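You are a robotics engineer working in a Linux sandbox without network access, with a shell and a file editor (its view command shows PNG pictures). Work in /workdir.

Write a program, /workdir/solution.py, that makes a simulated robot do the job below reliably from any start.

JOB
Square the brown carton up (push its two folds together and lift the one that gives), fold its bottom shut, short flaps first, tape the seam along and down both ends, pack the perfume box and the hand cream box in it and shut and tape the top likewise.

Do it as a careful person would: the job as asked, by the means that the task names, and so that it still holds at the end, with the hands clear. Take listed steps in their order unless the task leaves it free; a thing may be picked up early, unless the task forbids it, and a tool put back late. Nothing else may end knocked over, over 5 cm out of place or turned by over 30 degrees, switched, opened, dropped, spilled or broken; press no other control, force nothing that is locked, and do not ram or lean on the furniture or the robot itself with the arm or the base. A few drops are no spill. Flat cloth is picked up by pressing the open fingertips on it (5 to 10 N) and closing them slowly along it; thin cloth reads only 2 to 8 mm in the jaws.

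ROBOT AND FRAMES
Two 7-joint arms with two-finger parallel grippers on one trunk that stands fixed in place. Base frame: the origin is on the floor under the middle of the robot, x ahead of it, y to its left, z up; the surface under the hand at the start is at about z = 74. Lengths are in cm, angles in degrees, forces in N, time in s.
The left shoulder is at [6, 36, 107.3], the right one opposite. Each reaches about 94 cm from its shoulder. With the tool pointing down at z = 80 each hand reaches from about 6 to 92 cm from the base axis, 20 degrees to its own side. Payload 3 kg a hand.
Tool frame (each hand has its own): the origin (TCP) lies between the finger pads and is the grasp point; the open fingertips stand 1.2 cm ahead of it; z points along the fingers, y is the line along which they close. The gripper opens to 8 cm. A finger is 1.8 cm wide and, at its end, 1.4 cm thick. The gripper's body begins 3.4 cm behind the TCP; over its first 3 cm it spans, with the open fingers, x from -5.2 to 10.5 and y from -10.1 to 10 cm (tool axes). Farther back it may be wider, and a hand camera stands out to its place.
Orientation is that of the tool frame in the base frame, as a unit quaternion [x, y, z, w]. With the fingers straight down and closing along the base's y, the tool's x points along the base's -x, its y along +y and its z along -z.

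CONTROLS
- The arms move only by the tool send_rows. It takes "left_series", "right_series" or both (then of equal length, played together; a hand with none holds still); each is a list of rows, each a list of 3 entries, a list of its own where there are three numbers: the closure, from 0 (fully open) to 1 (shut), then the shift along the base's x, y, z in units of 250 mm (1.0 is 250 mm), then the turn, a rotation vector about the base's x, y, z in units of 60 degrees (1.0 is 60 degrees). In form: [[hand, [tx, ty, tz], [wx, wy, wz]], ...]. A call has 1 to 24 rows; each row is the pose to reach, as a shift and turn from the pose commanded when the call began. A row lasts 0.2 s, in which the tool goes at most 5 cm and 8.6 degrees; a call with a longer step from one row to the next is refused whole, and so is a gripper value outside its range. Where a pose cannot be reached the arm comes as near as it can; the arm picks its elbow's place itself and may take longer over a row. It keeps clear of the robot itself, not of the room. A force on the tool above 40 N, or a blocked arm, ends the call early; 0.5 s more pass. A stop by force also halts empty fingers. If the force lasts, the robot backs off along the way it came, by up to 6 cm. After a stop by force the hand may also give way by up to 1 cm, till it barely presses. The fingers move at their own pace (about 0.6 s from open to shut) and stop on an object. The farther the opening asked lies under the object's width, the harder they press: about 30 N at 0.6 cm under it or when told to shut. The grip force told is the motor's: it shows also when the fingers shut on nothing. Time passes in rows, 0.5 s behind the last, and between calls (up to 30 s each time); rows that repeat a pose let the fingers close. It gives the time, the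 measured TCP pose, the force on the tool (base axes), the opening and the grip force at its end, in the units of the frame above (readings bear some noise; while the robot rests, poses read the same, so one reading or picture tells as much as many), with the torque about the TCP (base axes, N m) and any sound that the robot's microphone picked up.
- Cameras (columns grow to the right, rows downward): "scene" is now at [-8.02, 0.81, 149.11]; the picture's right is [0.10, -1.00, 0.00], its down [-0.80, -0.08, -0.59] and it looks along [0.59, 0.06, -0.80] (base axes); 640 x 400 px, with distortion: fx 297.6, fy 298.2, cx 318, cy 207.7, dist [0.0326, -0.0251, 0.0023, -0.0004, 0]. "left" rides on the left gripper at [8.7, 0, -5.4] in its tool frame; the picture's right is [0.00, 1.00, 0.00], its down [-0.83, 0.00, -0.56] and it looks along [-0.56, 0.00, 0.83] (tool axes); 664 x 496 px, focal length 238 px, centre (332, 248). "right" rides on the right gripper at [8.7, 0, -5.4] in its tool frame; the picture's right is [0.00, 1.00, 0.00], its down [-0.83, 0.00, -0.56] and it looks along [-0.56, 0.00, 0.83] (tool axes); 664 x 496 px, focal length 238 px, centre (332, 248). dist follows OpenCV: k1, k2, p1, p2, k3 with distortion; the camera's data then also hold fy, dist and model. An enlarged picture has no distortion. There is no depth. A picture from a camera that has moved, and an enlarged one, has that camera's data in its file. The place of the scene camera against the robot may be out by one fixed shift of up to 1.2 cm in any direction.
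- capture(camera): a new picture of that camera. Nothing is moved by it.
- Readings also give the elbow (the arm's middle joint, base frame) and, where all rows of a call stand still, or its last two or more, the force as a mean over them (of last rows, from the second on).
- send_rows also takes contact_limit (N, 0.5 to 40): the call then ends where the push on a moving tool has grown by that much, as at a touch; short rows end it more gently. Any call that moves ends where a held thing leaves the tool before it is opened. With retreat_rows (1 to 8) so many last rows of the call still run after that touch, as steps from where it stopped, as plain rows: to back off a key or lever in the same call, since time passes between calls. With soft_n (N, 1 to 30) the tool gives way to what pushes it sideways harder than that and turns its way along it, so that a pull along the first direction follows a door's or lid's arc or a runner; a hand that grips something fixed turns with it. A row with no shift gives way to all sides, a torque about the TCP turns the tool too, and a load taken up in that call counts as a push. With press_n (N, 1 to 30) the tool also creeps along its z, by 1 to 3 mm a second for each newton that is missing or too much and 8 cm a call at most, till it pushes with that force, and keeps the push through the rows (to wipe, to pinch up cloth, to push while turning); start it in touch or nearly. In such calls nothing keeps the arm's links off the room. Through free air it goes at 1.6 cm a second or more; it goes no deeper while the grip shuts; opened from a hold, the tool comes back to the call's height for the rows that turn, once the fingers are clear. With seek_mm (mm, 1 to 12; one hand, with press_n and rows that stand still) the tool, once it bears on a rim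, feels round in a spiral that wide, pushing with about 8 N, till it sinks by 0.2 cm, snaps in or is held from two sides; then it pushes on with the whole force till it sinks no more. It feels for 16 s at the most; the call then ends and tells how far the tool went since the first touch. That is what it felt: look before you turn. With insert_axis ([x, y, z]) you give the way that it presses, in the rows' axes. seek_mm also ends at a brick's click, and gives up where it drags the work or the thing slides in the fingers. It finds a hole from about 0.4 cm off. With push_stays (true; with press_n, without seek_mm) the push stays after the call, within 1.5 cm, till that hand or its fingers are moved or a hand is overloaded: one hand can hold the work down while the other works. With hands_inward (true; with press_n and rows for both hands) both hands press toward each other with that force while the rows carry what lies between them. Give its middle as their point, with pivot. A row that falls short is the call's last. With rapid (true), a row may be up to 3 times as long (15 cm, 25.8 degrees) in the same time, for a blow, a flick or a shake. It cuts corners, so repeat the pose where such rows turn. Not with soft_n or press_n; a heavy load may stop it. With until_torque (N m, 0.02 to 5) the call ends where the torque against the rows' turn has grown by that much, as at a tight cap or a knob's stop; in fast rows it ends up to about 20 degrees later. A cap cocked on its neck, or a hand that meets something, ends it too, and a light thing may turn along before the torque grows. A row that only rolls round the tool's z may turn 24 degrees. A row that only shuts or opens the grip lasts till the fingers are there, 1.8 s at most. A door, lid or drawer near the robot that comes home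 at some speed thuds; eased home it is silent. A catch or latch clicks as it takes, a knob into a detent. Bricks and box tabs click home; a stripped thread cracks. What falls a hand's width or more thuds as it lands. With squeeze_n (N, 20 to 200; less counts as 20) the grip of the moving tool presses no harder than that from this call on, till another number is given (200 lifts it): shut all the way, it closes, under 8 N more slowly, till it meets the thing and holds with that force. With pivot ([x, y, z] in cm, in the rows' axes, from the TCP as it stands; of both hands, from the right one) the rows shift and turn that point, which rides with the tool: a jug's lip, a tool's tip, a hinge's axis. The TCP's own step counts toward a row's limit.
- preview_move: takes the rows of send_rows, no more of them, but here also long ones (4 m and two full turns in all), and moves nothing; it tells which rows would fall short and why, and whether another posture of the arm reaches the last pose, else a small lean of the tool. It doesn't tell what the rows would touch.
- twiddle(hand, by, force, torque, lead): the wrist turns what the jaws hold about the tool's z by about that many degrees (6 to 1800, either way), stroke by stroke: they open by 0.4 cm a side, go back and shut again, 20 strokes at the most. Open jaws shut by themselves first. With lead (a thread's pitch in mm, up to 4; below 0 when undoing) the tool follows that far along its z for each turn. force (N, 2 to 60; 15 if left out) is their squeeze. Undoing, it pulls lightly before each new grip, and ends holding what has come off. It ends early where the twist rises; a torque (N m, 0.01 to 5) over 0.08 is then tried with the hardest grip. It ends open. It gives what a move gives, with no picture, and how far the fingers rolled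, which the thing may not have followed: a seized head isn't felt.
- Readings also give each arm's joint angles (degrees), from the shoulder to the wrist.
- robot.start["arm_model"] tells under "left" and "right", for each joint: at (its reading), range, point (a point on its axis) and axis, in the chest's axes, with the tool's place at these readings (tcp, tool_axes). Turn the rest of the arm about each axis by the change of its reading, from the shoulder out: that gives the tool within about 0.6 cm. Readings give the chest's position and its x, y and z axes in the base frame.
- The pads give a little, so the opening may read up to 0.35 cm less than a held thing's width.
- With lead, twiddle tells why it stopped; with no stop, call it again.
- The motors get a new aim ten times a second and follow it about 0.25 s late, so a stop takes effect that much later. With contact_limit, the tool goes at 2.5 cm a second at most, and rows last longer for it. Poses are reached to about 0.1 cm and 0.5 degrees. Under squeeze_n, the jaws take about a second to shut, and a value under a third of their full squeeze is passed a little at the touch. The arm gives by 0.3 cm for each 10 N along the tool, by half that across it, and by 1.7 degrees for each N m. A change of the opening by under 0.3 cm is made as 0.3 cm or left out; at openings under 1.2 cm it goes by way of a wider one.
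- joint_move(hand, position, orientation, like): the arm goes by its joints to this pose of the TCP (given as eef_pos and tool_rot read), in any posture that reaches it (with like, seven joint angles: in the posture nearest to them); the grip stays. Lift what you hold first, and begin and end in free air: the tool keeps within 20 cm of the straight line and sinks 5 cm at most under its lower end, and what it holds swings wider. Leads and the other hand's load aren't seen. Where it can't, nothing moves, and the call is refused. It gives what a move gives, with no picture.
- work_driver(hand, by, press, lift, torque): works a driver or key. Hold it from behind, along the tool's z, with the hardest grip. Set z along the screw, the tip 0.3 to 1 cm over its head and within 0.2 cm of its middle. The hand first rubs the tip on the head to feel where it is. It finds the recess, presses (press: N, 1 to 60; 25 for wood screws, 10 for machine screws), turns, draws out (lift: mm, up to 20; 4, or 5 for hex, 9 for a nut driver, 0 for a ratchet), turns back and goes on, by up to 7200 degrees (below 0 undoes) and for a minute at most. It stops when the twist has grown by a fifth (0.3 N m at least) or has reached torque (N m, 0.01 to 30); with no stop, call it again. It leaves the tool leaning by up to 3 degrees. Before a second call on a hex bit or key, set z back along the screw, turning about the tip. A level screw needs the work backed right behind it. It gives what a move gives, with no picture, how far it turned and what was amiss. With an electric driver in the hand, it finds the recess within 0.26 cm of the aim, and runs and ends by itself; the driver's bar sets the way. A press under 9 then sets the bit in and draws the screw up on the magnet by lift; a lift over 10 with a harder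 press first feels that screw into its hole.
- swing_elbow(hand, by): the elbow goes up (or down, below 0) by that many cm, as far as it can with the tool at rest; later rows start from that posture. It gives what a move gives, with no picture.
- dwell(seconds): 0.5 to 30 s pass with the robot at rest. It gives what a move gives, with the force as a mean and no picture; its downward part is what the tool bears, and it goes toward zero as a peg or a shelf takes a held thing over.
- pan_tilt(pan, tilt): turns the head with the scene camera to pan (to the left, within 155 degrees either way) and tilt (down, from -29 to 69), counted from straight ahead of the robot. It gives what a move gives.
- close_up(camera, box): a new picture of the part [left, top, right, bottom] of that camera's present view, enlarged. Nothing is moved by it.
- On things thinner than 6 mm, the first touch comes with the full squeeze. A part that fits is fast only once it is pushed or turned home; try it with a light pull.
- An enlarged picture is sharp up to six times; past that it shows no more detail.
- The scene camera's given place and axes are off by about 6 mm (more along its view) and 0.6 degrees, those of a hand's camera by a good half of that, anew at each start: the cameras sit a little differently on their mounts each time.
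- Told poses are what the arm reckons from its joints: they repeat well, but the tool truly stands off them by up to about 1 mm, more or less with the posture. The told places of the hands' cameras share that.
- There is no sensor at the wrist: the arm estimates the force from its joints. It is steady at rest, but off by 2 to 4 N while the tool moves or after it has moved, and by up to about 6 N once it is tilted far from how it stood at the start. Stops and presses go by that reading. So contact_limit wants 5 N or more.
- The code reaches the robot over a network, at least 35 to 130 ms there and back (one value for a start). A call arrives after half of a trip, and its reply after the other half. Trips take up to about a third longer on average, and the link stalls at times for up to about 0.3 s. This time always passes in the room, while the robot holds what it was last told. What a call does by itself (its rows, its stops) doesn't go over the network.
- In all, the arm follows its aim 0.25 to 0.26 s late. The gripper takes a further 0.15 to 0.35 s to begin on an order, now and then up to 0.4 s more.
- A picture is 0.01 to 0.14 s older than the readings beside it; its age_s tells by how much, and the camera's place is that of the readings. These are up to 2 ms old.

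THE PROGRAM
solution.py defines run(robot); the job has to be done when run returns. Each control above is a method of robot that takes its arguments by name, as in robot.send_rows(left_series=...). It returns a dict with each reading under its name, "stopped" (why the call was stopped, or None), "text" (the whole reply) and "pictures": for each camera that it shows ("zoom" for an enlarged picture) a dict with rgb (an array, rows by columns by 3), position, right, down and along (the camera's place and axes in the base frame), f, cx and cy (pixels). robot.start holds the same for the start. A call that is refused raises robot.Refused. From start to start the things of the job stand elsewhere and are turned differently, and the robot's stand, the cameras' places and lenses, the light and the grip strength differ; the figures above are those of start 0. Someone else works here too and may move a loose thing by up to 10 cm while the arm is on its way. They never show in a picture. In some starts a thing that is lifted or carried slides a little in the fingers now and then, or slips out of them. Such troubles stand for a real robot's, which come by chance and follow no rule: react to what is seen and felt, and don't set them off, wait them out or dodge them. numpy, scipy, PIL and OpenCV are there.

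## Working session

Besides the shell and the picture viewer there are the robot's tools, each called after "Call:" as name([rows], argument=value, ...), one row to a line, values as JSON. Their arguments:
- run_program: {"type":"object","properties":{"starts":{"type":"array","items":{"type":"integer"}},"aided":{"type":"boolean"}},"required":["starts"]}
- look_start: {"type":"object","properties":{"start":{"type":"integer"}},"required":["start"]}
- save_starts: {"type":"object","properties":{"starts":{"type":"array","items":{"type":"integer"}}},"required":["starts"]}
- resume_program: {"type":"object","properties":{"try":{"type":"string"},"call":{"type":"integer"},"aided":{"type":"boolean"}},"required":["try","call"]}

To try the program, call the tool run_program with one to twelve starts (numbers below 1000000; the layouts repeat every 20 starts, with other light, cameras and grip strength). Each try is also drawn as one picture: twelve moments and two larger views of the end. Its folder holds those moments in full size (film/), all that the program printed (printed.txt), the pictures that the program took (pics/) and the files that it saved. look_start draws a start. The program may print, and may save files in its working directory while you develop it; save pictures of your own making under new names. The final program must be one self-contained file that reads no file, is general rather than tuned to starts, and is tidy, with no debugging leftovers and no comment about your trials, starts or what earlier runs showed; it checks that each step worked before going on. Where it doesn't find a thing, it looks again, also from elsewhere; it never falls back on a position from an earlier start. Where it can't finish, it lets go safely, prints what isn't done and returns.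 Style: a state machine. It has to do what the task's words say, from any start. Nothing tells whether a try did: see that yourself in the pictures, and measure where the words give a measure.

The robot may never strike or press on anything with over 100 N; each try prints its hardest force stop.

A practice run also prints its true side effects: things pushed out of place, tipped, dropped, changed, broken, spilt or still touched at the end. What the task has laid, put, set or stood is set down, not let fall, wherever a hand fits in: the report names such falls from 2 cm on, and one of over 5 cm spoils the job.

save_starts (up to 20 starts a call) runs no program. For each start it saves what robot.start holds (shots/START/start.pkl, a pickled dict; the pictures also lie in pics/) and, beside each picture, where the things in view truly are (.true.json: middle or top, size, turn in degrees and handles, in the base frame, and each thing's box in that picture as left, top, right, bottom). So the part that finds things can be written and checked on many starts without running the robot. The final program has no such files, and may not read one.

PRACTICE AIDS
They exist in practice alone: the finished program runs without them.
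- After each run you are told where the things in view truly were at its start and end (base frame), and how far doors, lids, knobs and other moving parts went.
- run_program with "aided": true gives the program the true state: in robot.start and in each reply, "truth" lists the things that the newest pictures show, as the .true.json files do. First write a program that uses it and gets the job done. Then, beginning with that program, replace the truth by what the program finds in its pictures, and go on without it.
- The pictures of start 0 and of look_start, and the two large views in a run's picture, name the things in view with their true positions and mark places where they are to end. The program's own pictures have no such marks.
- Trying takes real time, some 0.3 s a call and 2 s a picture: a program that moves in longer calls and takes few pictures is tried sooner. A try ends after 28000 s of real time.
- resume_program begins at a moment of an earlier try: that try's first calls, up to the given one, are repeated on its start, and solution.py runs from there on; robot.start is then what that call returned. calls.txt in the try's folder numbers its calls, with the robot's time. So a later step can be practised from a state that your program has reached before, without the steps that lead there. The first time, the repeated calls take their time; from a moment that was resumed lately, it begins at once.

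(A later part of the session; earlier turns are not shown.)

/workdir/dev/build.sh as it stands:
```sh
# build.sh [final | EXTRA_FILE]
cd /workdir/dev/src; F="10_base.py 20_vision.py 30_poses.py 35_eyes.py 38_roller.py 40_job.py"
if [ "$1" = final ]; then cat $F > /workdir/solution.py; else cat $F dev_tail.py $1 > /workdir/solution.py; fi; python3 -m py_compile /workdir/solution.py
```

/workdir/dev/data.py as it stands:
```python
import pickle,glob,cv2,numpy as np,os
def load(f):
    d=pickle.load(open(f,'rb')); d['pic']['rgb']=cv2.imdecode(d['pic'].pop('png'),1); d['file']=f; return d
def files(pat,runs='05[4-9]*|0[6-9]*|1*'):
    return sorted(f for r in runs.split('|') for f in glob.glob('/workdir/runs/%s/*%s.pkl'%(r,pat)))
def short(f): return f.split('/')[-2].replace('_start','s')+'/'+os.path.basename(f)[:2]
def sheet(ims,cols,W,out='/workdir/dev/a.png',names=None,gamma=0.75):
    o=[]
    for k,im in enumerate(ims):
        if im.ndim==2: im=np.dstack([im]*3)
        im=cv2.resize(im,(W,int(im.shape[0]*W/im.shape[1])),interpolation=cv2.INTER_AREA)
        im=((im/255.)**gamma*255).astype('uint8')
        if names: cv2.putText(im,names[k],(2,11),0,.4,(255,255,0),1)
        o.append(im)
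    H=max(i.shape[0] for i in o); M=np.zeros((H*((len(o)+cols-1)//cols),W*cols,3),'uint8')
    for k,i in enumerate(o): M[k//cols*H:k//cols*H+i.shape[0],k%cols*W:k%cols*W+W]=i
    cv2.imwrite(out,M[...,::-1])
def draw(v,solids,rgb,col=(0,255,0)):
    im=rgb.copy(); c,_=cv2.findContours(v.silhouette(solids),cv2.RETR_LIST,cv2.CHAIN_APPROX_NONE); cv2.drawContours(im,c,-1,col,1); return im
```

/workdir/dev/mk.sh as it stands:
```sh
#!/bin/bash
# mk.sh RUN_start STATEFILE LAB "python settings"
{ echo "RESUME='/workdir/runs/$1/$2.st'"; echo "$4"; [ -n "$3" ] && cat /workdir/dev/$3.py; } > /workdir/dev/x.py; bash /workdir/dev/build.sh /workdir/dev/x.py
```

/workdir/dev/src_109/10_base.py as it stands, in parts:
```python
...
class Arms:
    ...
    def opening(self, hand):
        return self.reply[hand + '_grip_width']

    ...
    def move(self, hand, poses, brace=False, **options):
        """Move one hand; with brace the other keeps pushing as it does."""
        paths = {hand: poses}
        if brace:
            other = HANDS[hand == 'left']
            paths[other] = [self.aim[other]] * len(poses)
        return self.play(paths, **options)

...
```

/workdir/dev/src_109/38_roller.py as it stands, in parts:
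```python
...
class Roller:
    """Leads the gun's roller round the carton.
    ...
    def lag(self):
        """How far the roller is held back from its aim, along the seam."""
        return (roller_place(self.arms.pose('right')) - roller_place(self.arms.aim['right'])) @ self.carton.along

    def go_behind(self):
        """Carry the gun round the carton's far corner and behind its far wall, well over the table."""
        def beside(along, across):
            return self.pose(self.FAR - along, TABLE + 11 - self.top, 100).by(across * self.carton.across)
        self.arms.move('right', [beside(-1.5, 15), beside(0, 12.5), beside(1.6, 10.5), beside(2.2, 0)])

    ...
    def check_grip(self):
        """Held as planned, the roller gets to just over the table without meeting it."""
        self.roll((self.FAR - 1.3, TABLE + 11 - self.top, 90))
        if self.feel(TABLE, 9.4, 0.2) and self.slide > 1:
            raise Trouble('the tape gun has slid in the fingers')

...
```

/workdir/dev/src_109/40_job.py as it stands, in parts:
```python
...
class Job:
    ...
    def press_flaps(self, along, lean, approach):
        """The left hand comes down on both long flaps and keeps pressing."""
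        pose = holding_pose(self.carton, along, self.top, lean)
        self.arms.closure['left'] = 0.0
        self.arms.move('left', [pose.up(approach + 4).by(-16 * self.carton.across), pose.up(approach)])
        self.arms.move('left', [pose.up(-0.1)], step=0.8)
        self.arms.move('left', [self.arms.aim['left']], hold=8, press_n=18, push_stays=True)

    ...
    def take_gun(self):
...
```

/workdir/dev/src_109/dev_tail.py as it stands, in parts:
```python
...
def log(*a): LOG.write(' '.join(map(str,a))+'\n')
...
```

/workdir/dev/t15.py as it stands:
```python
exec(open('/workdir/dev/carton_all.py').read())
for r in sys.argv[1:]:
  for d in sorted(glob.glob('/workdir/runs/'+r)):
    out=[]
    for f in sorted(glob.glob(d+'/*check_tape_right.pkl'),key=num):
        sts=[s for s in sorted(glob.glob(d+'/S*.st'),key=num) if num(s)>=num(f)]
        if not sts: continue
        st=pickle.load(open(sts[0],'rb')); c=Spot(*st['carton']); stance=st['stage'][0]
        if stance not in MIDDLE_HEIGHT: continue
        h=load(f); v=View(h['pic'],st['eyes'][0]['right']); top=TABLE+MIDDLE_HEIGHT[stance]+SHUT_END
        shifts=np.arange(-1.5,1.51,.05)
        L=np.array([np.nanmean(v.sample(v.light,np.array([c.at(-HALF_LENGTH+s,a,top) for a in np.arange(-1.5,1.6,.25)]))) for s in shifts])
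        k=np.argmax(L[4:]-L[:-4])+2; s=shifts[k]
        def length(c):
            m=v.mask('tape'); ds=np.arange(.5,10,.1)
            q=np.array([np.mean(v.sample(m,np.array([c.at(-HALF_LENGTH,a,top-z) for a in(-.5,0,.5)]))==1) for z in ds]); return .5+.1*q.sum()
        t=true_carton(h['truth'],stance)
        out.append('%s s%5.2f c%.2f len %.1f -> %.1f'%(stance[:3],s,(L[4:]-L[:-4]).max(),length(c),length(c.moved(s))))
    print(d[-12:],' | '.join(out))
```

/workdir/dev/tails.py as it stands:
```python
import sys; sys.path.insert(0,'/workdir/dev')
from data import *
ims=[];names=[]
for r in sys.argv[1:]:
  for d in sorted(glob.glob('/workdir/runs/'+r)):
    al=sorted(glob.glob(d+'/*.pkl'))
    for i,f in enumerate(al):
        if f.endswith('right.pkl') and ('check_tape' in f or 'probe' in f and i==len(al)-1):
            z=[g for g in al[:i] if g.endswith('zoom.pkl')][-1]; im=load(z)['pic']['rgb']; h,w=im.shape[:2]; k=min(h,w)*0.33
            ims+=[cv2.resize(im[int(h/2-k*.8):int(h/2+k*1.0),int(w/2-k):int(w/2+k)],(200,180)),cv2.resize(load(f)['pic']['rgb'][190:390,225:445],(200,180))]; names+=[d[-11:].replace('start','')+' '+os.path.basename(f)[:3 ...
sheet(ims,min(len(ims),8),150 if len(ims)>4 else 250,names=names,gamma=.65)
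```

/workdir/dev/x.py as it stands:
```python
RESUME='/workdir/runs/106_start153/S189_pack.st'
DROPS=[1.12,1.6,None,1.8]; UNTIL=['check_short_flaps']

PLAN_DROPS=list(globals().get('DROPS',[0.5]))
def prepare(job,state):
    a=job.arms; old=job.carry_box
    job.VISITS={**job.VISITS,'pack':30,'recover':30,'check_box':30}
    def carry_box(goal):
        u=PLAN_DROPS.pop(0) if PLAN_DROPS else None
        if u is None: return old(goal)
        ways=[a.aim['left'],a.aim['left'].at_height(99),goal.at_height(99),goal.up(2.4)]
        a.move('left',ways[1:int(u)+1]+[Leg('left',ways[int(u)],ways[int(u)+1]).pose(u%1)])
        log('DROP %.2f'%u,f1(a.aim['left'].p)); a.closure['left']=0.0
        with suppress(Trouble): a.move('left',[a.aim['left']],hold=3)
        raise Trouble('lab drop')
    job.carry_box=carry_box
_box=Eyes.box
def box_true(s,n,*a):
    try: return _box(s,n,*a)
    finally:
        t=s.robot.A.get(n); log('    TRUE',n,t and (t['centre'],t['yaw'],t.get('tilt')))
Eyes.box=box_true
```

Call:
run_program(starts=[5,6,8,9,10,12], aided=true)

```text
start 5: the program ran to its end; ended at 706 s after 321 calls; force stops 0; side effects: none; picture: runs/109_start5/film.png
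truly, at the start (base frame, cm): brown carton middle [53.6, -10.5, 74.2], turned -55.0 degrees; perfume box middle [47.8, 19.4, 76.4], turned -108.0 degrees; brown carton inside top [50.1, -13.0, 81.8], turned -55.0 degrees; hand cream box middle [59.4, 16.3, 76.2], turned -103.0 degrees; wooden tray middle [53.6, 17.8, 74.6], turned -15.0 degrees; brown carton back bottom flap middle [55.1, -27.8, 75.1], turned to 0.0 degrees (shut 90.0, open 0.0); brown carton back wall middle [62.2, -22.8, 75.1], turned to 178.0 degrees (shut 90.0, open 0.0); brown carton front bottom flap middle [46.5, -15.5, 74.2], turned to 0.0 degrees (shut 90.0, open 0.0); brown carton left bottom flap middle [44.8, -12.4, 74.8], turned to 0.0 degrees (shut 90.0, open 0.0); brown carton left wall middle [51.6, -7.7, 74.8], turned to 2.0 degrees (shut 90.0, open 0.0); red tape gun middle [49.8, -49.7, 76.9], turned -18.0 degrees; brown carton back top flap middle [69.3, -17.9, 75.1], turned to 0.0 degrees (shut 90.0, open 0.0); brown carton front top flap middle [60.7, -5.6, 74.2], turned to 0.0 degrees (shut 90.0, open 0.0); brown carton left top flap middle [58.3, -2.9, 74.8], turned to 0.0 degrees (shut 90.0, open 0.0)
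truly, at the end (base frame, cm): brown carton middle [52.1, -2.2, 79.0], turned 25.0 degrees; red tape gun middle [50.3, -50.1, 76.9], turned -18.0 degrees; wooden tray middle [53.6, 17.8, 74.6], turned -15.0 degrees; brown carton left top flap middle [48.8, -12.2, 83.2], turned to 93.3 degrees (shut 90.0, open 0.0); brown carton front top flap middle [53.7, -5.6, 83.8], turned to 90.5 degrees (shut 90.0, open 0.0); brown carton back top flap middle [57.2, -12.5, 83.8], turned to 90.6 degrees (shut 90.0, open 0.0); brown carton left wall middle [45.4, -13.9, 79.0], turned to 89.2 degrees (shut 90.0, open 0.0); brown carton back wall middle [58.9, -16.0, 79.0], turned to 90.8 degrees (shut 90.0, open 0.0)
truly, parts that move: brown carton back bottom flap turns from 90 (shut) to 0 (open) degrees: 0 at the start, 0 to 90.6 on the way, 90 at the end; brown carton back wall turns from 90 (shut) to 0 (open) degrees: 178 at the start, 46.5 to 178 on the way, 90.8 at the end; brown carton front bottom flap turns from 90 (shut) to 0 (open) degrees: 0 at the start, 0 to 90.5 on the way, 90 at the end; brown carton left bottom flap turns from 90 (shut) to 0 (open) degrees: 0 at the start, 0 to 156.1 on the way, 90.5 at the end; brown carton left wall turns from 90 (shut) to 0 (open) degrees: 2 at the start, 2 to 133.5 on the way, 89.2 at the end; brown carton back top flap turns from 90 (shut) to 0 (open) degrees: 0 at the start, -94.8 to 90.6 on the way, 90.6 at the end; brown carton front top flap turns from 90 (shut) to 0 (open) degrees: 0 at the start, -94.1 to 90.5 on the way, 90.5 at the end; brown carton left top flap turns from 90 (shut) to 0 (open) degrees: 0 at the start, 0 to 154.8 on the way, 93.3 at the end
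The carton is packed and taped.

start 6: the program ran to its end; ended at 826 s after 377 calls; force stops 0; side effects: none; picture: runs/109_start6/film.png
truly, at the start (base frame, cm): brown carton middle [46.7, -8.9, 74.2], turned -107.0 degrees; perfume box middle [54.6, 26.5, 76.4], turned 114.0 degrees; brown carton inside top [42.6, -7.6, 81.8], turned -107.0 degrees; hand cream box middle [43.8, 21.3, 76.2], turned 119.0 degrees; brown carton back top flap middle [50.5, -25.7, 75.1], turned to 0.0 degrees (shut 90.0, open 0.0); brown carton back wall middle [42.3, -23.2, 75.1], turned to 178.0 degrees (shut 90.0, open 0.0); brown carton front top flap middle [54.9, -11.4, 74.2], turned to 0.0 degrees (shut 90.0, open 0.0); brown carton left top flap middle [55.6, -7.9, 74.8], turned to 0.0 degrees (shut 90.0, open 0.0); wooden tray middle [49.2, 23.9, 74.6], turned -154.0 degrees; brown carton left wall middle [47.7, -5.5, 74.8], turned to 2.0 degrees (shut 90.0, open 0.0); brown carton back bottom flap middle [34.0, -20.6, 75.1], turned to 0.0 degrees (shut 90.0, open 0.0); brown carton front bottom flap middle [38.4, -6.3, 74.2], turned to 0.0 degrees (shut 90.0, open 0.0); brown carton left bottom flap middle [39.8, -3.1, 74.8], turned to 0.0 degrees (shut 90.0, open 0.0); red tape gun middle [50.8, -50.8, 76.9], turned -3.0 degrees; carton leaflet middle [90.5, -25.0, 87.3], turned -84.0 degrees
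truly, at the end (base frame, cm): brown carton middle [52.6, -6.0, 79.0], turned 26.0 degrees; red tape gun middle [51.2, -51.4, 76.9], turned -23.0 degrees; wooden tray middle [49.2, 23.9, 74.6], turned -154.0 degrees; brown carton left top flap middle [49.1, -16.3, 83.1], turned to 94.4 degrees (shut 90.0, open 0.0); brown carton back top flap middle [57.3, -16.6, 83.8], turned to 90.5 degrees (shut 90.0, open 0.0); brown carton left wall middle [45.7, -17.9, 79.0], turned to 91.2 degrees (shut 90.0, open 0.0); brown carton back wall middle [58.9, -20.0, 79.0], turned to 88.8 degrees (shut 90.0, open 0.0); brown carton front top flap middle [54.2, -9.5, 83.8], turned to 90.4 degrees (shut 90.0, open 0.0)
truly, parts that move: brown carton back top flap turns from 90 (shut) to 0 (open) degrees: 0 at the start, -94.2 to 90.5 on the way, 90.5 at the end; brown carton back wall turns from 90 (shut) to 0 (open) degrees: 178 at the start, 45 to 178 on the way, 88.8 at the end; brown carton front top flap turns from 90 (shut) to 0 (open) degrees: 0 at the start, -93.5 to 90.4 on the way, 90.4 at the end; brown carton left top flap turns from 90 (shut) to 0 (open) degrees: 0 at the start, 0 to 157.4 on the way, 94.4 at the end; brown carton left wall turns from 90 (shut) to 0 (open) degrees: 2 at the start, 2 to 135 on the way, 91.2 at the end; brown carton back bottom flap turns from 90 (shut) to 0 (open) degrees: 0 at the start, 0 to 90.5 on the way, 90 at the end; brown carton front bottom flap turns from 90 (shut) to 0 (open) degrees: 0 at the start, 0 to 90.5 on the way, 90 at the end; brown carton left bottom flap turns from 90 (shut) to 0 (open) degrees: 0 at the start, 0 to 155.2 on the way, 90 at the end
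take_gun: stopped in row 8 (right hand): the held thing left the tool; the commanded pose is now the measured one
return_gun: the tape gun met the table too soon
The carton is packed and taped.

start 8: the program ran to its end; ended at 758 s after 337 calls; force stops 0; side effects: none; picture: runs/109_start8/film.png
truly, at the start (base frame, cm): brown carton middle [52.7, -3.2, 74.2], turned -118.0 degrees; perfume box middle [60.3, 23.0, 76.4], turned 21.0 degrees; brown carton inside top [49.0, -1.2, 81.8], turned -118.0 degrees; hand cream box middle [55.5, 34.0, 76.2], turned 26.0 degrees; wooden tray middle [57.9, 28.5, 74.6], turned 113.0 degrees; brown carton back top flap middle [53.4, -20.5, 75.1], turned to 0.0 degrees (shut 90.0, open 0.0); brown carton front top flap middle [60.3, -7.2, 74.2], turned to 0.0 degrees (shut 90.0, open 0.0); brown carton left top flap middle [61.6, -3.9, 74.8], turned to 0.0 degrees (shut 90.0, open 0.0); brown carton back wall middle [45.8, -16.5, 75.1], turned to 178.0 degrees (shut 90.0, open 0.0); brown carton left wall middle [54.3, -0.1, 74.8], turned to 2.0 degrees (shut 90.0, open 0.0); brown carton left bottom flap middle [47.0, 3.7, 74.8], turned to 0.0 degrees (shut 90.0, open 0.0); brown carton back bottom flap middle [38.1, -12.5, 75.1], turned to 0.0 degrees (shut 90.0, open 0.0); brown carton front bottom flap middle [45.0, 0.8, 74.2], turned to 0.0 degrees (shut 90.0, open 0.0); carton leaflet middle [91.6, -15.6, 87.3], turned -90.0 degrees
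truly, at the end (base frame, cm): brown carton middle [52.0, -3.2, 79.0], turned 26.0 degrees; red tape gun middle [49.7, -47.2, 76.9], turned 0.0 degrees; wooden tray middle [57.9, 28.5, 74.6], turned 113.0 degrees; brown carton left top flap middle [48.8, -13.3, 83.2], turned to 92.9 degrees (shut 90.0, open 0.0); brown carton back top flap middle [57.3, -13.5, 83.8], turned to 90.5 degrees (shut 90.0, open 0.0); brown carton left wall middle [45.4, -15.0, 79.0], turned to 89.1 degrees (shut 90.0, open 0.0); brown carton front top flap middle [53.7, -6.7, 83.8], turned to 90.5 degrees (shut 90.0, open 0.0); brown carton back wall middle [59.0, -16.9, 79.0], turned to 90.9 degrees (shut 90.0, open 0.0)
truly, parts that move: brown carton back top flap turns from 90 (shut) to 0 (open) degrees: 0 at the start, -94 to 90.5 on the way, 90.5 at the end; brown carton front top flap turns from 90 (shut) to 0 (open) degrees: 0 at the start, -92.5 to 90.5 on the way, 90.5 at the end; brown carton left top flap turns from 90 (shut) to 0 (open) degrees: 0 at the start, 0 to 155.1 on the way, 92.9 at the end; brown carton back wall turns from 90 (shut) to 0 (open) degrees: 178 at the start, 45.5 to 178 on the way, 90.9 at the end; brown carton left wall turns from 90 (shut) to 0 (open) degrees: 2 at the start, 2 to 134.5 on the way, 89.1 at the end; brown carton left bottom flap turns from 90 (shut) to 0 (open) degrees: 0 at the start, 0 to 156.6 on the way, 90.9 at the end; brown carton back bottom flap turns from 90 (shut) to 0 (open) degrees: 0 at the start, 0 to 90.6 on the way, 90.1 at the end; brown carton front bottom flap turns from 90 (shut) to 0 (open) degrees: 0 at the start, 0 to 90.5 on the way, 90.1 at the end
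return_gun: stopped in row 13 (right hand): the held thing left the tool; the commanded pose is now the measured one
The carton is packed and taped.

start 9: the program ran to its end; ended at 937 s after 428 calls; force stops 0; side effects: none; picture: runs/109_start9/film.png
truly, at the start (base frame, cm): brown carton middle [50.8, -7.4, 74.2], turned -25.0 degrees; perfume box middle [58.0, 21.4, 76.4], turned 85.0 degrees; brown carton inside top [49.0, -11.3, 81.8], turned -25.0 degrees; hand cream box middle [46.0, 22.0, 76.2], turned 90.0 degrees; wooden tray middle [52.0, 21.7, 74.6], turned 177.0 degrees; brown carton back bottom flap middle [60.8, -21.6, 75.1], turned to 0.0 degrees (shut 90.0, open 0.0); brown carton back wall middle [64.4, -13.7, 75.1], turned to 178.0 degrees (shut 90.0, open 0.0); brown carton front bottom flap middle [47.1, -15.3, 74.2], turned to 0.0 degrees (shut 90.0, open 0.0); brown carton left bottom flap middle [44.1, -13.5, 74.8], turned to 0.0 degrees (shut 90.0, open 0.0); red tape gun middle [54.2, -50.5, 76.9], turned -11.0 degrees; brown carton left top flap middle [51.0, 1.5, 74.8], turned to 0.0 degrees (shut 90.0, open 0.0); brown carton back top flap middle [68.0, -5.9, 75.1], turned to 0.0 degrees (shut 90.0, open 0.0); brown carton front top flap middle [54.4, 0.4, 74.2], turned to 0.0 degrees (shut 90.0, open 0.0); brown carton left wall middle [47.6, -6.0, 74.8], turned to 2.0 degrees (shut 90.0, open 0.0)
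truly, at the end (base frame, cm): brown carton middle [53.2, -5.6, 79.0], turned 25.0 degrees; red tape gun middle [54.3, -50.8, 76.9], turned -11.0 degrees; wooden tray middle [52.0, 21.7, 74.6], turned 177.0 degrees; brown carton left top flap middle [49.8, -15.7, 83.2], turned to 92.9 degrees (shut 90.0, open 0.0); brown carton back top flap middle [58.1, -16.0, 83.8], turned to 90.5 degrees (shut 90.0, open 0.0); brown carton left wall middle [46.4, -17.3, 79.0], turned to 89.7 degrees (shut 90.0, open 0.0); brown carton back wall middle [59.8, -19.5, 79.0], turned to 90.3 degrees (shut 90.0, open 0.0); brown carton front top flap middle [54.8, -9.1, 83.8], turned to 90.5 degrees (shut 90.0, open 0.0)
truly, parts that move: brown carton back bottom flap turns from 90 (shut) to 0 (open) degrees: 0 at the start, 0 to 90.6 on the way, 90.1 at the end; brown carton back wall turns from 90 (shut) to 0 (open) degrees: 178 at the start, 46.1 to 178 on the way, 90.3 at the end; brown carton front bottom flap turns from 90 (shut) to 0 (open) degrees: 0 at the start, 0 to 90.5 on the way, 90.1 at the end; brown carton left bottom flap turns from 90 (shut) to 0 (open) degrees: 0 at the start, 0 to 156.1 on the way, 90.6 at the end; brown carton left top flap turns from 90 (shut) to 0 (open) degrees: 0 at the start, 0 to 154 on the way, 92.9 at the end; brown carton back top flap turns from 90 (shut) to 0 (open) degrees: 0 at the start, -94.3 to 90.6 on the way, 90.5 at the end; brown carton front top flap turns from 90 (shut) to 0 (open) degrees: 0 at the start, -95.1 to 90.5 on the way, 90.5 at the end; brown carton left wall turns from 90 (shut) to 0 (open) degrees: 2 at the start, 2 to 133.9 on the way, 89.7 at the end
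tape: stopped in row 7 (right hand): the held thing left the tool; the commanded pose is now the measured one
return_gun: stopped in row 8 (right hand): the held thing left the tool; the commanded pose is now the measured one
The carton is packed and taped.

start 10: the program ran to its end; ended at 737 s after 335 calls; force stops 0; side effects: none; picture: runs/109_start10/film.png
truly, at the start (base frame, cm): brown carton middle [57.4, -11.1, 74.2], turned -77.0 degrees; perfume box middle [54.9, 22.0, 76.4], turned -129.0 degrees; brown carton inside top [53.3, -12.1, 81.8], turned -77.0 degrees; hand cream box middle [64.5, 14.9, 76.2], turned -124.0 degrees; brown carton back wall middle [60.9, -25.7, 75.1], turned to 178.0 degrees (shut 90.0, open 0.0); wooden tray middle [59.7, 18.4, 74.6], turned -37.0 degrees; brown carton back top flap middle [69.3, -23.7, 75.1], turned to 0.0 degrees (shut 90.0, open 0.0); brown carton back bottom flap middle [52.5, -27.7, 75.1], turned to 0.0 degrees (shut 90.0, open 0.0); brown carton left wall middle [56.6, -7.7, 74.8], turned to 2.0 degrees (shut 90.0, open 0.0); brown carton front top flap middle [65.8, -9.2, 74.2], turned to 0.0 degrees (shut 90.0, open 0.0); brown carton front bottom flap middle [49.0, -13.1, 74.2], turned to 0.0 degrees (shut 90.0, open 0.0); brown carton left top flap middle [64.6, -5.8, 74.8], turned to 0.0 degrees (shut 90.0, open 0.0); brown carton left bottom flap middle [48.6, -9.6, 74.8], turned to 0.0 degrees (shut 90.0, open 0.0); red tape gun middle [59.5, -46.2, 76.9], turned -12.0 degrees
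truly, at the end (base frame, cm): brown carton middle [52.3, -6.1, 79.0], turned 26.0 degrees; red tape gun middle [59.3, -46.3, 76.9], turned -11.0 degrees; brown carton left top flap middle [48.9, -16.5, 83.1], turned to 94.6 degrees (shut 90.0, open 0.0); wooden tray middle [59.7, 18.4, 74.6], turned -37.0 degrees; brown carton back top flap middle [56.9, -16.6, 83.8], turned to 90.4 degrees (shut 90.0, open 0.0); brown carton left wall middle [45.4, -18.0, 79.0], turned to 92.0 degrees (shut 90.0, open 0.0); brown carton back wall middle [58.6, -20.1, 79.0], turned to 88.0 degrees (shut 90.0, open 0.0); brown carton front top flap middle [54.0, -9.5, 83.8], turned to 90.4 degrees (shut 90.0, open 0.0)
truly, parts that move: brown carton back wall turns from 90 (shut) to 0 (open) degrees: 178 at the start, 45 to 178 on the way, 88 at the end; brown carton back top flap turns from 90 (shut) to 0 (open) degrees: 0 at the start, -94 to 90.5 on the way, 90.4 at the end; brown carton back bottom flap turns from 90 (shut) to 0 (open) degrees: 0 at the start, 0 to 90.4 on the way, 90 at the end; brown carton left wall turns from 90 (shut) to 0 (open) degrees: 2 at the start, 2 to 135 on the way, 92 at the end; brown carton front top flap turns from 90 (shut) to 0 (open) degrees: 0 at the start, -94.5 to 90.4 on the way, 90.4 at the end; brown carton front bottom flap turns from 90 (shut) to 0 (open) degrees: 0 at the start, 0 to 90.4 on the way, 90 at the end; brown carton left top flap turns from 90 (shut) to 0 (open) degrees: 0 at the start, 0 to 157.8 on the way, 94.6 at the end; brown carton left bottom flap turns from 90 (shut) to 0 (open) degrees: 0 at the start, 0 to 154.9 on the way, 89.8 at the end
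return_gun: stopped in row 15 (right hand): the held thing left the tool; the commanded pose is now the measured one
The carton is packed and taped.

start 12: the program ran to its end; ended at 1151 s after 500 calls; force stops 0; side effects: none; picture: runs/109_start12/film.png
truly, at the start (base frame, cm): brown carton middle [63.9, -15.5, 74.2], turned -69.0 degrees; perfume box middle [58.6, 21.3, 76.4], turned 164.0 degrees; brown carton inside top [59.9, -17.0, 81.8], turned -69.0 degrees; hand cream box middle [55.8, 9.6, 76.2], turned 169.0 degrees; wooden tray middle [57.2, 15.5, 74.6], turned -103.0 degrees; brown carton front bottom flap middle [55.8, -18.5, 74.2], turned to 0.0 degrees (shut 90.0, open 0.0); brown carton left bottom flap middle [54.9, -15.1, 74.8], turned to 0.0 degrees (shut 90.0, open 0.0); brown carton back bottom flap middle [61.1, -32.6, 75.1], turned to 0.0 degrees (shut 90.0, open 0.0); brown carton left wall middle [62.6, -12.2, 74.8], turned to 2.0 degrees (shut 90.0, open 0.0); brown carton back wall middle [69.2, -29.5, 75.1], turned to 178.0 degrees (shut 90.0, open 0.0); brown carton left top flap middle [70.4, -9.3, 74.8], turned to 0.0 degrees (shut 90.0, open 0.0); brown carton front top flap middle [72.0, -12.5, 74.2], turned to 0.0 degrees (shut 90.0, open 0.0); brown carton back top flap middle [77.2, -26.5, 75.1], turned to 0.0 degrees (shut 90.0, open 0.0); red tape gun middle [58.6, -55.5, 76.9], turned 8.0 degrees
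truly, at the end (base frame, cm): brown carton middle [52.6, -8.0, 79.0], turned 26.0 degrees; brown carton left top flap middle [49.4, -18.1, 83.2], turned to 92.5 degrees (shut 90.0, open 0.0); red tape gun middle [59.2, -56.0, 76.9], turned 9.0 degrees; brown carton back top flap middle [57.8, -18.3, 83.8], turned to 90.5 degrees (shut 90.0, open 0.0); wooden tray middle [57.2, 15.5, 74.6], turned -103.0 degrees; brown carton left wall middle [46.0, -19.8, 79.0], turned to 89.1 degrees (shut 90.0, open 0.0); brown carton back wall middle [59.5, -21.7, 79.0], turned to 90.9 degrees (shut 90.0, open 0.0); brown carton front top flap middle [54.2, -11.4, 83.8], turned to 90.4 degrees (shut 90.0, open 0.0)
truly, parts that move: brown carton front bottom flap turns from 90 (shut) to 0 (open) degrees: 0 at the start, 0 to 90.5 on the way, 90 at the end; brown carton left bottom flap turns from 90 (shut) to 0 (open) degrees: 0 at the start, 0 to 156 on the way, 90.5 at the end; brown carton back bottom flap turns from 90 (shut) to 0 (open) degrees: 0 at the start, 0 to 90.5 on the way, 90 at the end; brown carton left wall turns from 90 (shut) to 0 (open) degrees: 2 at the start, 2 to 132.6 on the way, 89.1 at the end; brown carton back wall turns from 90 (shut) to 0 (open) degrees: 178 at the start, 47.4 to 178 on the way, 90.9 at the end; brown carton left top flap turns from 90 (shut) to 0 (open) degrees: 0 at the start, 0 to 154.4 on the way, 92.5 at the end; brown carton front top flap turns from 90 (shut) to 0 (open) degrees: 0 at the start, -93.9 to 90.5 on the way, 90.4 at the end; brown carton back top flap turns from 90 (shut) to 0 (open) degrees: 0 at the start, -93.4 to 90.5 on the way, 90.5 at the end
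the tape on the bottom does not reach down both ends
take_gun: stopped in row 6 (right hand): the held thing left the tool; the commanded pose is now the measured one
the tape on the bottom does not reach down both ends
the tape on the bottom does not reach down both ends
return_gun: stopped in row 24 (right hand): the held thing left the tool; the commanded pose is now the measured one
Not done: tape its bottom
```

```bash
cd /workdir && bash dev/sum.sh 109
```

```text
109_start10 ppQUslcgTrceboPkPkslcgTr!FFc. grip ['39'] shares 0.00 1.00 1.00 1.00 0.21 0.21 0.00 1.00 1.00 1.00 maxerr [0.21, 0.23, 1.8] elbow 42
        #304 send_rows [] stopped in row 15 (right hand): the held thing left the tool; the commanded pose is now the measured one
109_start12 ppQUslcgTrcg!FFcgTrcgTr!FFceboPkPkslcgTrc. grip ['20'] shares 0.00 1.00 1.00 0.79 1.00 1.00 0.73 1.00 1.00 0.73 1.00 1.00 0.79 0.24 0.26 0.00 1.00 1.00 1.00 maxerr [0.42, 0.24, 1.9] elbow 40
        #159 send_rows [] stopped in row 6 (right hand): the held thing left the tool; the commanded pose is now the measured one
        #296 send_rows [] stopped in row 24 (right hand): the held thing left the tool; the commanded pose is now the measured one
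109_start5 ppQUslcgTrceboPkPkslcgTrc. grip ['32'] shares 0.00 1.00 1.00 1.00 0.24 0.22 0.00 1.00 1.00 1.00 maxerr [0.32, 0.36, 1.5] elbow 46
109_start6 ppQUslcgTrceboPkPkslcg!FFcgTr!FFc. grip ['20'] shares 0.00 1.00 1.00 1.00 0.18 0.19 0.00 0.00 1.00 1.00 1.00 maxerr [0.4, 0.4, 2.5] elbow 42
        #267 send_rows [] stopped in row 8 (right hand): the held thing left the tool; the commanded pose is now the measured one
109_start8 ppQpQUslcgTrceboPkPkslcgTr!FFc. grip ['38'] shares 0.00 1.00 1.00 1.00 0.22 0.19 0.00 1.00 1.00 1.00 maxerr [0.63, 0.41, 1.3] elbow 45
        #306 send_rows [] stopped in row 13 (right hand): the held thing left the tool; the commanded pose is now the measured one
109_start9 pppQUslcgT!FFV!FFFcgTr!FFceboPkPkslcgTrc. grip ['42'] shares 0.00 0.00 1.00 1.00 1.00 0.22 0.20 0.00 1.00 1.00 1.00 maxerr [0.27, 0.29, 2.2] elbow 42
        #106 send_rows [] stopped in row 7 (right hand): the held thing left the tool; the commanded pose is now the measured one
        #225 send_rows [] stopped in row 8 (right hand): the held thing left the tool; the commanded pose is now the measured one
```

```bash
cd /workdir && python3 dev/t15.py '109*'; python3 dev/tails.py '109_start12'; grep -E "roll \[(-9.1 -1.8|-11.0 -8.1|-5.0)" runs/109_start12/log.txt | cut -c10-100; grep -E "roll \[(-9.1 -1.8|-11.0 -8.1|-5.0)" runs/109_start6/log.txt | cut -c10-100
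```

```text
/109_start10 bot s-0.60 c0.18 len 6.5 -> 5.7 | upr s-0.40 c0.24 len 10.0 -> 9.7
/109_start12 bot s 1.15 c0.31 len 3.3 -> 4.5 | bot s 1.20 c0.31 len 3.1 -> 4.3 | bot s 1.10 c0.33 len 3.3 -> 4.4 | bot s 1.15 c0.34 len 3.4 -> 4.5 | upr s 0.75 c0.29 len 9.5 -> 10.0
s/109_start5 bot s 0.80 c0.36 len 5.2 -> 6.2 | upr s 0.50 c0.26 len 9.3 -> 9.9
s/109_start6 bot s 0.30 c0.20 len 5.6 -> 6.0 | upr s 0.30 c0.22 len 9.4 -> 9.8
s/109_start8 bot s-0.10 c0.21 len 6.3 -> 6.1 | upr s-0.05 c0.20 len 10.0 -> 10.0
s/109_start9 bot s 0.75 c0.24 len 5.4 -> 6.3 | upr s 0.55 c0.21 len 9.6 -> 10.0
[-11.0 -8.1 86.0] lag -0.50 dz 0.08 F[4.3 3.7 -6.3] w2.29 g20 slide 0.00 0 (0.0s)
[-9.1 -1.8 86.0] lag -0.56 dz 0.08 F[6.1 4.4 -7.9] w2.47 g20 slide 0.00 1 (0.0s)
[-5.0 1.1 98.0] lag -0.12 dz 0.12 F[3.0 3.5 -0.3] w2.21 g20 slide 0.17 2 (0.0s)
[-11.0 -8.1 86.0] lag -0.53 dz 0.05 F[5.6 4.0 -5.2] w2.26 g20 slide 0.00 0 (0.0s)
[-9.1 -1.8 86.0] lag -0.55 dz 0.02 F[4.9 4.7 -5.7] w2.47 g20 slide 0.00 1 (0.0s)
[-5.0 1.1 98.0] lag -0.06 dz 0.11 F[2.8 3.4 2.4] w2.21 g20 slide 0.01 2 (0.0s)
[-11.0 -8.1 86.0] lag -0.43 dz 0.11 F[4.6 5.6 -5.2] w2.29 g20 slide 0.00 0 (0.0s)
[-9.1 -1.8 86.0] lag -0.52 dz 0.12 F[5.5 2.9 -8.0] w2.47 g20 slide 0.00 1 (0.0s)
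[-5.0 1.1 98.0] lag -0.10 dz 0.12 F[2.6 2.5 2.1] w2.21 g20 slide 0.11 2 (0.0s)
[-11.0 -8.1 86.0] lag -0.57 dz 0.06 F[6.0 4.5 -6.0] w2.31 g20 slide 0.00 1 (0.0s)
[-9.1 -1.8 86.0] lag -0.56 dz 0.05 F[6.3 4.2 -6.1] w2.52 g20 slide 0.00 2 (0.0s)
[-5.0 1.1 98.0] lag -0.12 dz 0.11 F[4.2 2.4 2.4] w2.21 g20 slide -0.11 2 (0.0s)
[-11.0 -8.1 86.0] lag -0.49 dz 0.06 F[3.9 3.4 -4.7] w2.27 g20 slide 0.00 0 (0.0s)
[-9.1 -1.8 86.0] lag -0.60 dz 0.01 F[3.6 3.2 -5.9] w2.48 g20 slide 0.00 1 (0.0s)
[-5.0 1.1 98.0] lag -0.09 dz 0.10 F[2.6 1.6 1.5] w2.20 g20 slide -0.02 1 (0.0s)
[-11.0 -8.1 86.0] lag -0.62 dz 0.07 F[3.6 4.0 -5.9] w2.27 g20 slide 0.00 0 (0.0s)
[-9.1 -1.8 86.0] lag -0.60 dz 0.01 F[2.7 3.8 -5.6] w2.48 g20 slide 0.00 2 (0.0s)
[-5.0 1.1 98.0] lag -0.10 dz 0.12 F[0.4 2.6 2.2] w2.20 g20 slide 0.07 2 (0.0s)
```

View /workdir/dev/a.png

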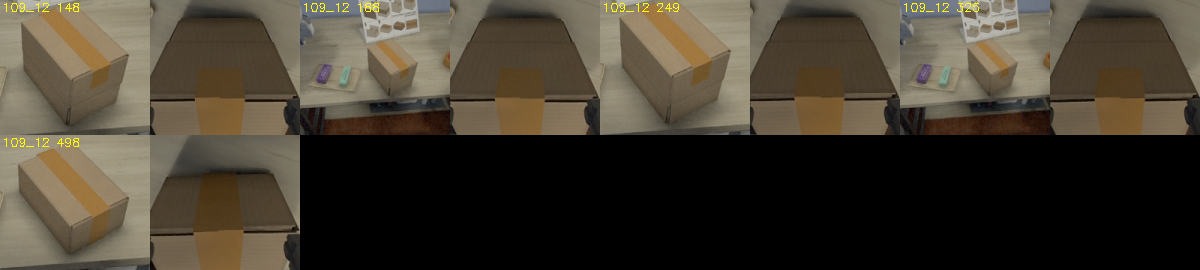

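```bash
cd /workdir && cat dev/jab_lab.py; for r in 101 102 103 104 105; do echo == $r; grep -hv "^    roll\|FORCE\|STATE\|gun\b\|from_hands\|touch" runs/${r}_start134/log.txt | cut -c1-200 | head -14; done
```

```text
def prepare(job,state):
    a=job.arms; far=Roller.FAR
    globals()['GUN_HOLD']=tool(180,0,TILT)
    job.take_gun(); r=job.roller
    r.go_behind(); job.press_flaps(7.5,12,7); r.check_grip(); log('VAR slide',r.slide)
    def pose(i,h,ang,twist,side):
        p=r.pose(far+i,h,ang); c=r.carton.at(far,0,0); T=turn(Z,twist)
        return Pose(c+T@(p.p-c)+side*r.carton.across,T@p.R)
    for i0,i1,ang,twist,side in eval(VARS):
        a.move('right',[pose(-1.2,-7,ang,twist,side)],step=1,hold=2); free=r.lag(); out=''; ds=[]
        for i,h in np.linspace([i0,-7],[i1,-1.5],12):
            a.move('right',[pose(i,h,ang,twist,side)],step=.4,hold=1)
            t=' '.join(l for l in a.reply['text'].split('\n') if 'heard' in l)
            out+='R' if 'rip' in t else '.'; ds.append(free-r.lag())
        log('VAR i %.1f-%.1f a %d twist %d side %.1f  %s  d %.2f %.2f %.2f w %.2f'%(i0,i1,ang,twist,side,out,np.mean(ds[:4]),np.mean(ds[4:8]),np.mean(ds[8:]),a.opening('right')))
        a.move('right',[pose(-1.2,-1.5,ang,twist,side),pose(-2,1.5,ang,twist,side)],step=1)
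    raise SystemExit
== 101
VAR slow 0.6/-5.6 d0.38 w2.21 | 1.1/-5.6 d0.47 w2.23 | 1.6/-5.6 d0.49 w2.29 | 2.1/-5.6 d0.48 w2.33 | 2.6/-5.6 d0.55 w2.37 | 3.1/-5.6 d0.50 w2.44 | 3.6/-5.6 d0.57 w2.50
VAR jab1.0 0.3/-5.6 d0.11 w2.21 | 1.3/-5.6 d0.58 w2.25
VAR jab2 0.3/-5.6 d0.09 w2.21 | 2.3/-5.6 d0.45 w2.35
VAR jab late 1.6/-5.6 d0.42 w2.29 | 2.6/-5.6 d0.38 w2.39
VAR mid 0.3/-5.6 d0.14 w2.21 | 2.3/-5.6 d0.59 w2.33
VAR slow76 0.6/-5.6 d0.42 w2.21 | 1.1/-5.6 d0.44 w2.25 | 1.6/-5.6 d0.52 w2.29 | 2.1/-5.6 d0.49 w2.35 | 2.6/-5.6 d0.46 w2.39 | 3.1/-5.6 d0.54 w2.46 | 3.6/-5.6 d0.53 w2.52
VAR slow 0.6/-5.6 d0.39 w2.21 | 1.1/-5.6 d0.43 w2.23 | 1.6/-5.6 d0.46 w2.27 | 2.1/-5.6 d0.50 w2.31 | 2.6/-5.6 d0.56 w2.35 | 3.1/-5.6 d0.47 w2.42 | 3.6/-5.6 d0.50 w2.48
== 102
VAR slow 0.6/-4.6 d0.14 w2.21 | 1.1/-4.6 d0.37 w2.23 | 1.6/-4.6 d0.47 w2.27 | 2.1/-4.6 d0.49 w2.31 | 2.6/-4.6 d0.49 w2.35 | 3.1/-4.6 d0.56 w2.42 | 3.6/-4.6 d0.52 w2.46
VAR jab1.0 0.3/-4.6 d0.04 w2.21 | 1.3/-4.6 d0.42 w2.23
VAR jab2 0.3/-4.6 d0.15 w2.21 | 2.3/-4.6 d0.51 w2.33
VAR as now 1.9/-7.0 d0.56 w2.29 | 2.2/-6.0 d0.56 w2.31 | 2.5/-5.0 d0.53 w2.35 | 2.8/-4.0 d0.52 w2.37
VAR flat1 1.0/-7.0 d0.46 w2.23 | 1.0/-6.0 d0.43 w2.23 | 1.0/-5.0 d0.40 w2.23 | 1.0/-4.0 d0.37 w2.23
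VAR flat3 3.0/-7.0 d0.53 w2.39 | 3.0/-6.0 d0.49 w2.39 | 3.0/-5.0 d0.51 w2.39 | 3.0/-4.0 d0.49 w2.39
VAR steep 0.8/-7.0 d0.36 w2.21 | 1.7/-6.0 d0.39 w2.29 | 2.6/-5.0 d0.45 w2.37 | 3.5/-4.0 d0.47 w2.46
VAR one go 1.9/-7.0 d0.48 w2.29 | 2.8/-4.0 d0.48 w2.37
VAR one go steep 0.8/-7.0 d0.38 w2.21 | 3.5/-4.0 d0.45 w2.46
VAR one go fast 1.6/-7.0 d0.27 w2.29 | 3.2/-4.0 d0.38 w2.42
VAR to -2.5 1.9/-7.0 d0.48 w2.29 | 2.1/-6.5 d0.46 w2.31 | 2.2/-6.0 d0.44 w2.31 | 2.4/-5.5 d0.47 w2.33 | 2.5/-5.0 d0.43 w2.35 | 2.7/-4.5 d0.50 w2.35 | 2.8/-4.0 d0.51 w2.37 | 3.0/-3.5 d0.41 w2.39 | 3.1/
== 103
TILT 15
   raised l [45.0 26.1 110.0] e[0.0 0.0 0.0] F[-0.3 0.6 -2.0] w7.98 g0 J[-8,-35,21,148,12,55,4] | r [49.3 -52.1 96.6] e[0.1 0.0 -0.0] F[-0.1 1.7 -3.2] w2.21 g21 J[-42,35,-2,109,55,119,28]
== 104
TILT -15
   raised l [45.0 26.0 110.0] e[0.0 0.0 0.0] F[0.1 -0.3 -0.8] w7.98 g0 J[-8,-35,21,148,12,55,4] | r [49.2 -52.1 96.7] e[0.0 -0.0 -0.0] F[0.2 0.4 -4.0] w2.21 g21 J[0,25,-43,117,54,105,24]
   behind l [48.5 -18.0 92.7] e[0.0 0.0 0.0] F[-1.1 0.1 17.6] w7.88 g0 J[14,40,47,98,-49,55,82] | r [71.2 -7.3 93.5] e[0.1 0.0 -0.0] F[-0.1 -0.3 -2.0] w2.21 g21 J[15,56,-13,68,77,101,52]
VAR as now 1.6/-8.1 d0.47 w2.29 | 1.9/-7.2 d0.56 w2.31 | 2.1/-6.3 d0.53 w2.33 | 2.4/-5.4 d0.52 w2.35 | 2.7/-4.5 d0.53 w2.39 | 3.0/-3.6 d0.54 w2.42 rip | 3.2/-2.7 d0.53 w2.46 rip | 3.5/-1.8 d0.54 w2.48
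   #127 send_rows ['heard: snap'] None
VAR flat 1.4/-8.1 d0.58 w2.25 | 1.5/-7.2 d0.56 w2.25 | 1.5/-6.3 d0.57 w2.25 | 1.6/-5.4 d0.55 w2.27 | 1.6/-4.5 d0.56 w2.27 | 1.7/-3.6 d0.58 w2.27 | 1.7/-2.7 d0.59 w2.27 | 1.8/-1.8 d0.61 w2.27
VAR as now 1.6/-8.1 d0.49 w2.27 | 1.9/-7.2 d0.49 w2.31 | 2.1/-6.3 d0.47 w2.33 | 2.4/-5.4 d0.50 w2.35 | 2.7/-4.5 d0.50 w2.37 | 3.0/-3.6 d0.57 w2.42 rip | 3.2/-2.7 d0.51 w2.46 rip | 3.5/-1.8 d0.57 w2.48
   near l [61.0 -12.3 92.5] e[0.0 0.0 0.0] F[-0.3 0.5 17.9] w7.98 g0 J[13,49,40,78,-32,64,58] | r [30.3 -26.4 96.0] e[-0.1 -0.0 -0.1] F[-6.9 -3.8 0.6] w2.33 g20 J[11,-4,-33,163,56,94,-49]
   #168 send_rows ['heard: snap'] None
   aside l [61.0 -12.3 92.5] e[0.0 0.0 0.0] F[-1.4 0.2 18.9] w7.98 g1 J[13,49,40,78,-32,64,58] | r [45.0 -37.2 103.2] e[0.1 -0.0 -0.1] F[0.4 0.0 -2.5] w2.27 g21 J[5,10,-33,128,50,111,-7]
    gun_slide 2.00 (0.0s)
    carton ('bottom up', 92, 50) [55.4 -14.8 206.0] planned [55.4 -14.6 205.0] err(al -0.08 ac 0.06 yaw 0.9) Kbf=90 Kw=92 fbf=90 lbf=93 rbf=94 rw=88 (0.4s)
TILT 0
   raised l [45.1 26.0 109.9] e[0.0 0.0 0.0] F[-0.3 1.0 0.1] w7.98 g0 J[-8,-35,22,148,12,55,4] | r [51.2 -49.9 96.7] e[0.1 0.1 -0.0] F[-0.3 -0.1 -0.8] w2.21 g21 J[-30,26,-10,114,55,108,29]
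== 105
VAR slide 0.0
VAR i 1.9-3.5 a 86 twist 0 side 0.0  ......R.R...  d 0.47 0.49 0.54 w 2.48
   #131 send_rows ['heard: snap'] None
VAR i 1.3-1.6 a 78 twist 0 side 0.0  ............  d 0.32 0.31 0.34 w 2.29
VAR i 1.3-1.6 a 86 twist 0 side 0.0  ............  d 0.51 0.48 0.49 w 2.29
VAR i 1.3-1.6 a 90 twist 0 side 0.0  ............  d 0.39 0.40 0.47 w 2.27
VAR i 1.3-1.6 a 94 twist 0 side 0.0  ............  d 0.35 0.36 0.36 w 2.27
VAR i 1.3-1.6 a 98 twist 0 side 0.0  ............  d 0.45 0.44 0.48 w 2.25
VAR i 1.3-1.6 a 86 twist -6 side 0.0  ............  d 0.39 0.35 0.34 w 2.27
VAR i 1.3-1.6 a 86 twist -3 side 0.0  ............  d 0.43 0.43 0.40 w 2.27
VAR i 1.3-1.6 a 86 twist 3 side 0.0  ............  d 0.45 0.48 0.50 w 2.27
VAR i 1.3-1.6 a 86 twist 6 side 0.0  ............  d 0.44 0.44 0.46 w 2.29
VAR i 1.3-1.6 a 86 twist 0 side -1.0  ............  d 0.31 0.33 0.34 w 2.27
VAR i 1.3-1.6 a 86 twist 0 side 1.0  ............  d 0.37 0.37 0.36 w 2.25
```

```bash
cd /workdir && ls runs/106_start144/S*take_gun* runs/109_start12/S*take_gun*; cat > dev/wall_lab.py <<'EOF'

def prepare(job,state):
    a=job.arms; far=Roller.FAR
    job.take_gun(); r=job.roller
    r.go_behind(); job.press_flaps(7.5,12,7); r.check_grip(); log('VAR slide',r.slide)
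    def pose(i,h,ang): return r.pose(far+i,h,ang)
    def snd():
        t=' '.join(l for l in a.reply['text'].split('\n') if 'heard' in l)
        return ('R' if 'rip' in t else '')+('S' if 'snap' in t else '') or '.'
    for name,step,ways in eval(VARS):
        ways=[tuple(w) for w in ways]
        a.move('right',[pose(-1.2,*ways[0][1:])],step=1,hold=2); free=r.lag(); out=[]
        for w in ways:
            a.move('right',[pose(*w)],step=step,hold=1)
            out.append('%.1f%s%d'%(-w[1],snd(),round(100*(free-r.lag()))))
        w=a.opening('right')
        a.move('right',[pose(-1.2,*ways[-1][1:]),pose(-2.5,1.5,90)],step=1)
        log('VAR',name,' '.join(out),'w%.2f'%w,'away',snd(),'w%.2f'%a.opening('right'))
    raise SystemExit
EOF
```

```text
runs/106_start144/S106_take_gun.st
runs/106_start144/S279_take_gun.st
runs/109_start12/S150_take_gun.st
runs/109_start12/S190_take_gun.st
runs/109_start12/S251_take_gun.st
runs/109_start12/S438_take_gun.st
runs/109_start12/S88_take_gun.st
```

```bash
cd /workdir && bash dev/mk.sh 106_start144 S106_take_gun wall_lab "VARS=\"[('flat %.2f'%i,.4,[(i,h,86) for h in np.arange(-7.5,-1,1.0)]) for i in (.3,.45,.6,.75,.9,1.1,1.4)]\""
```

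```text
(no output)
```

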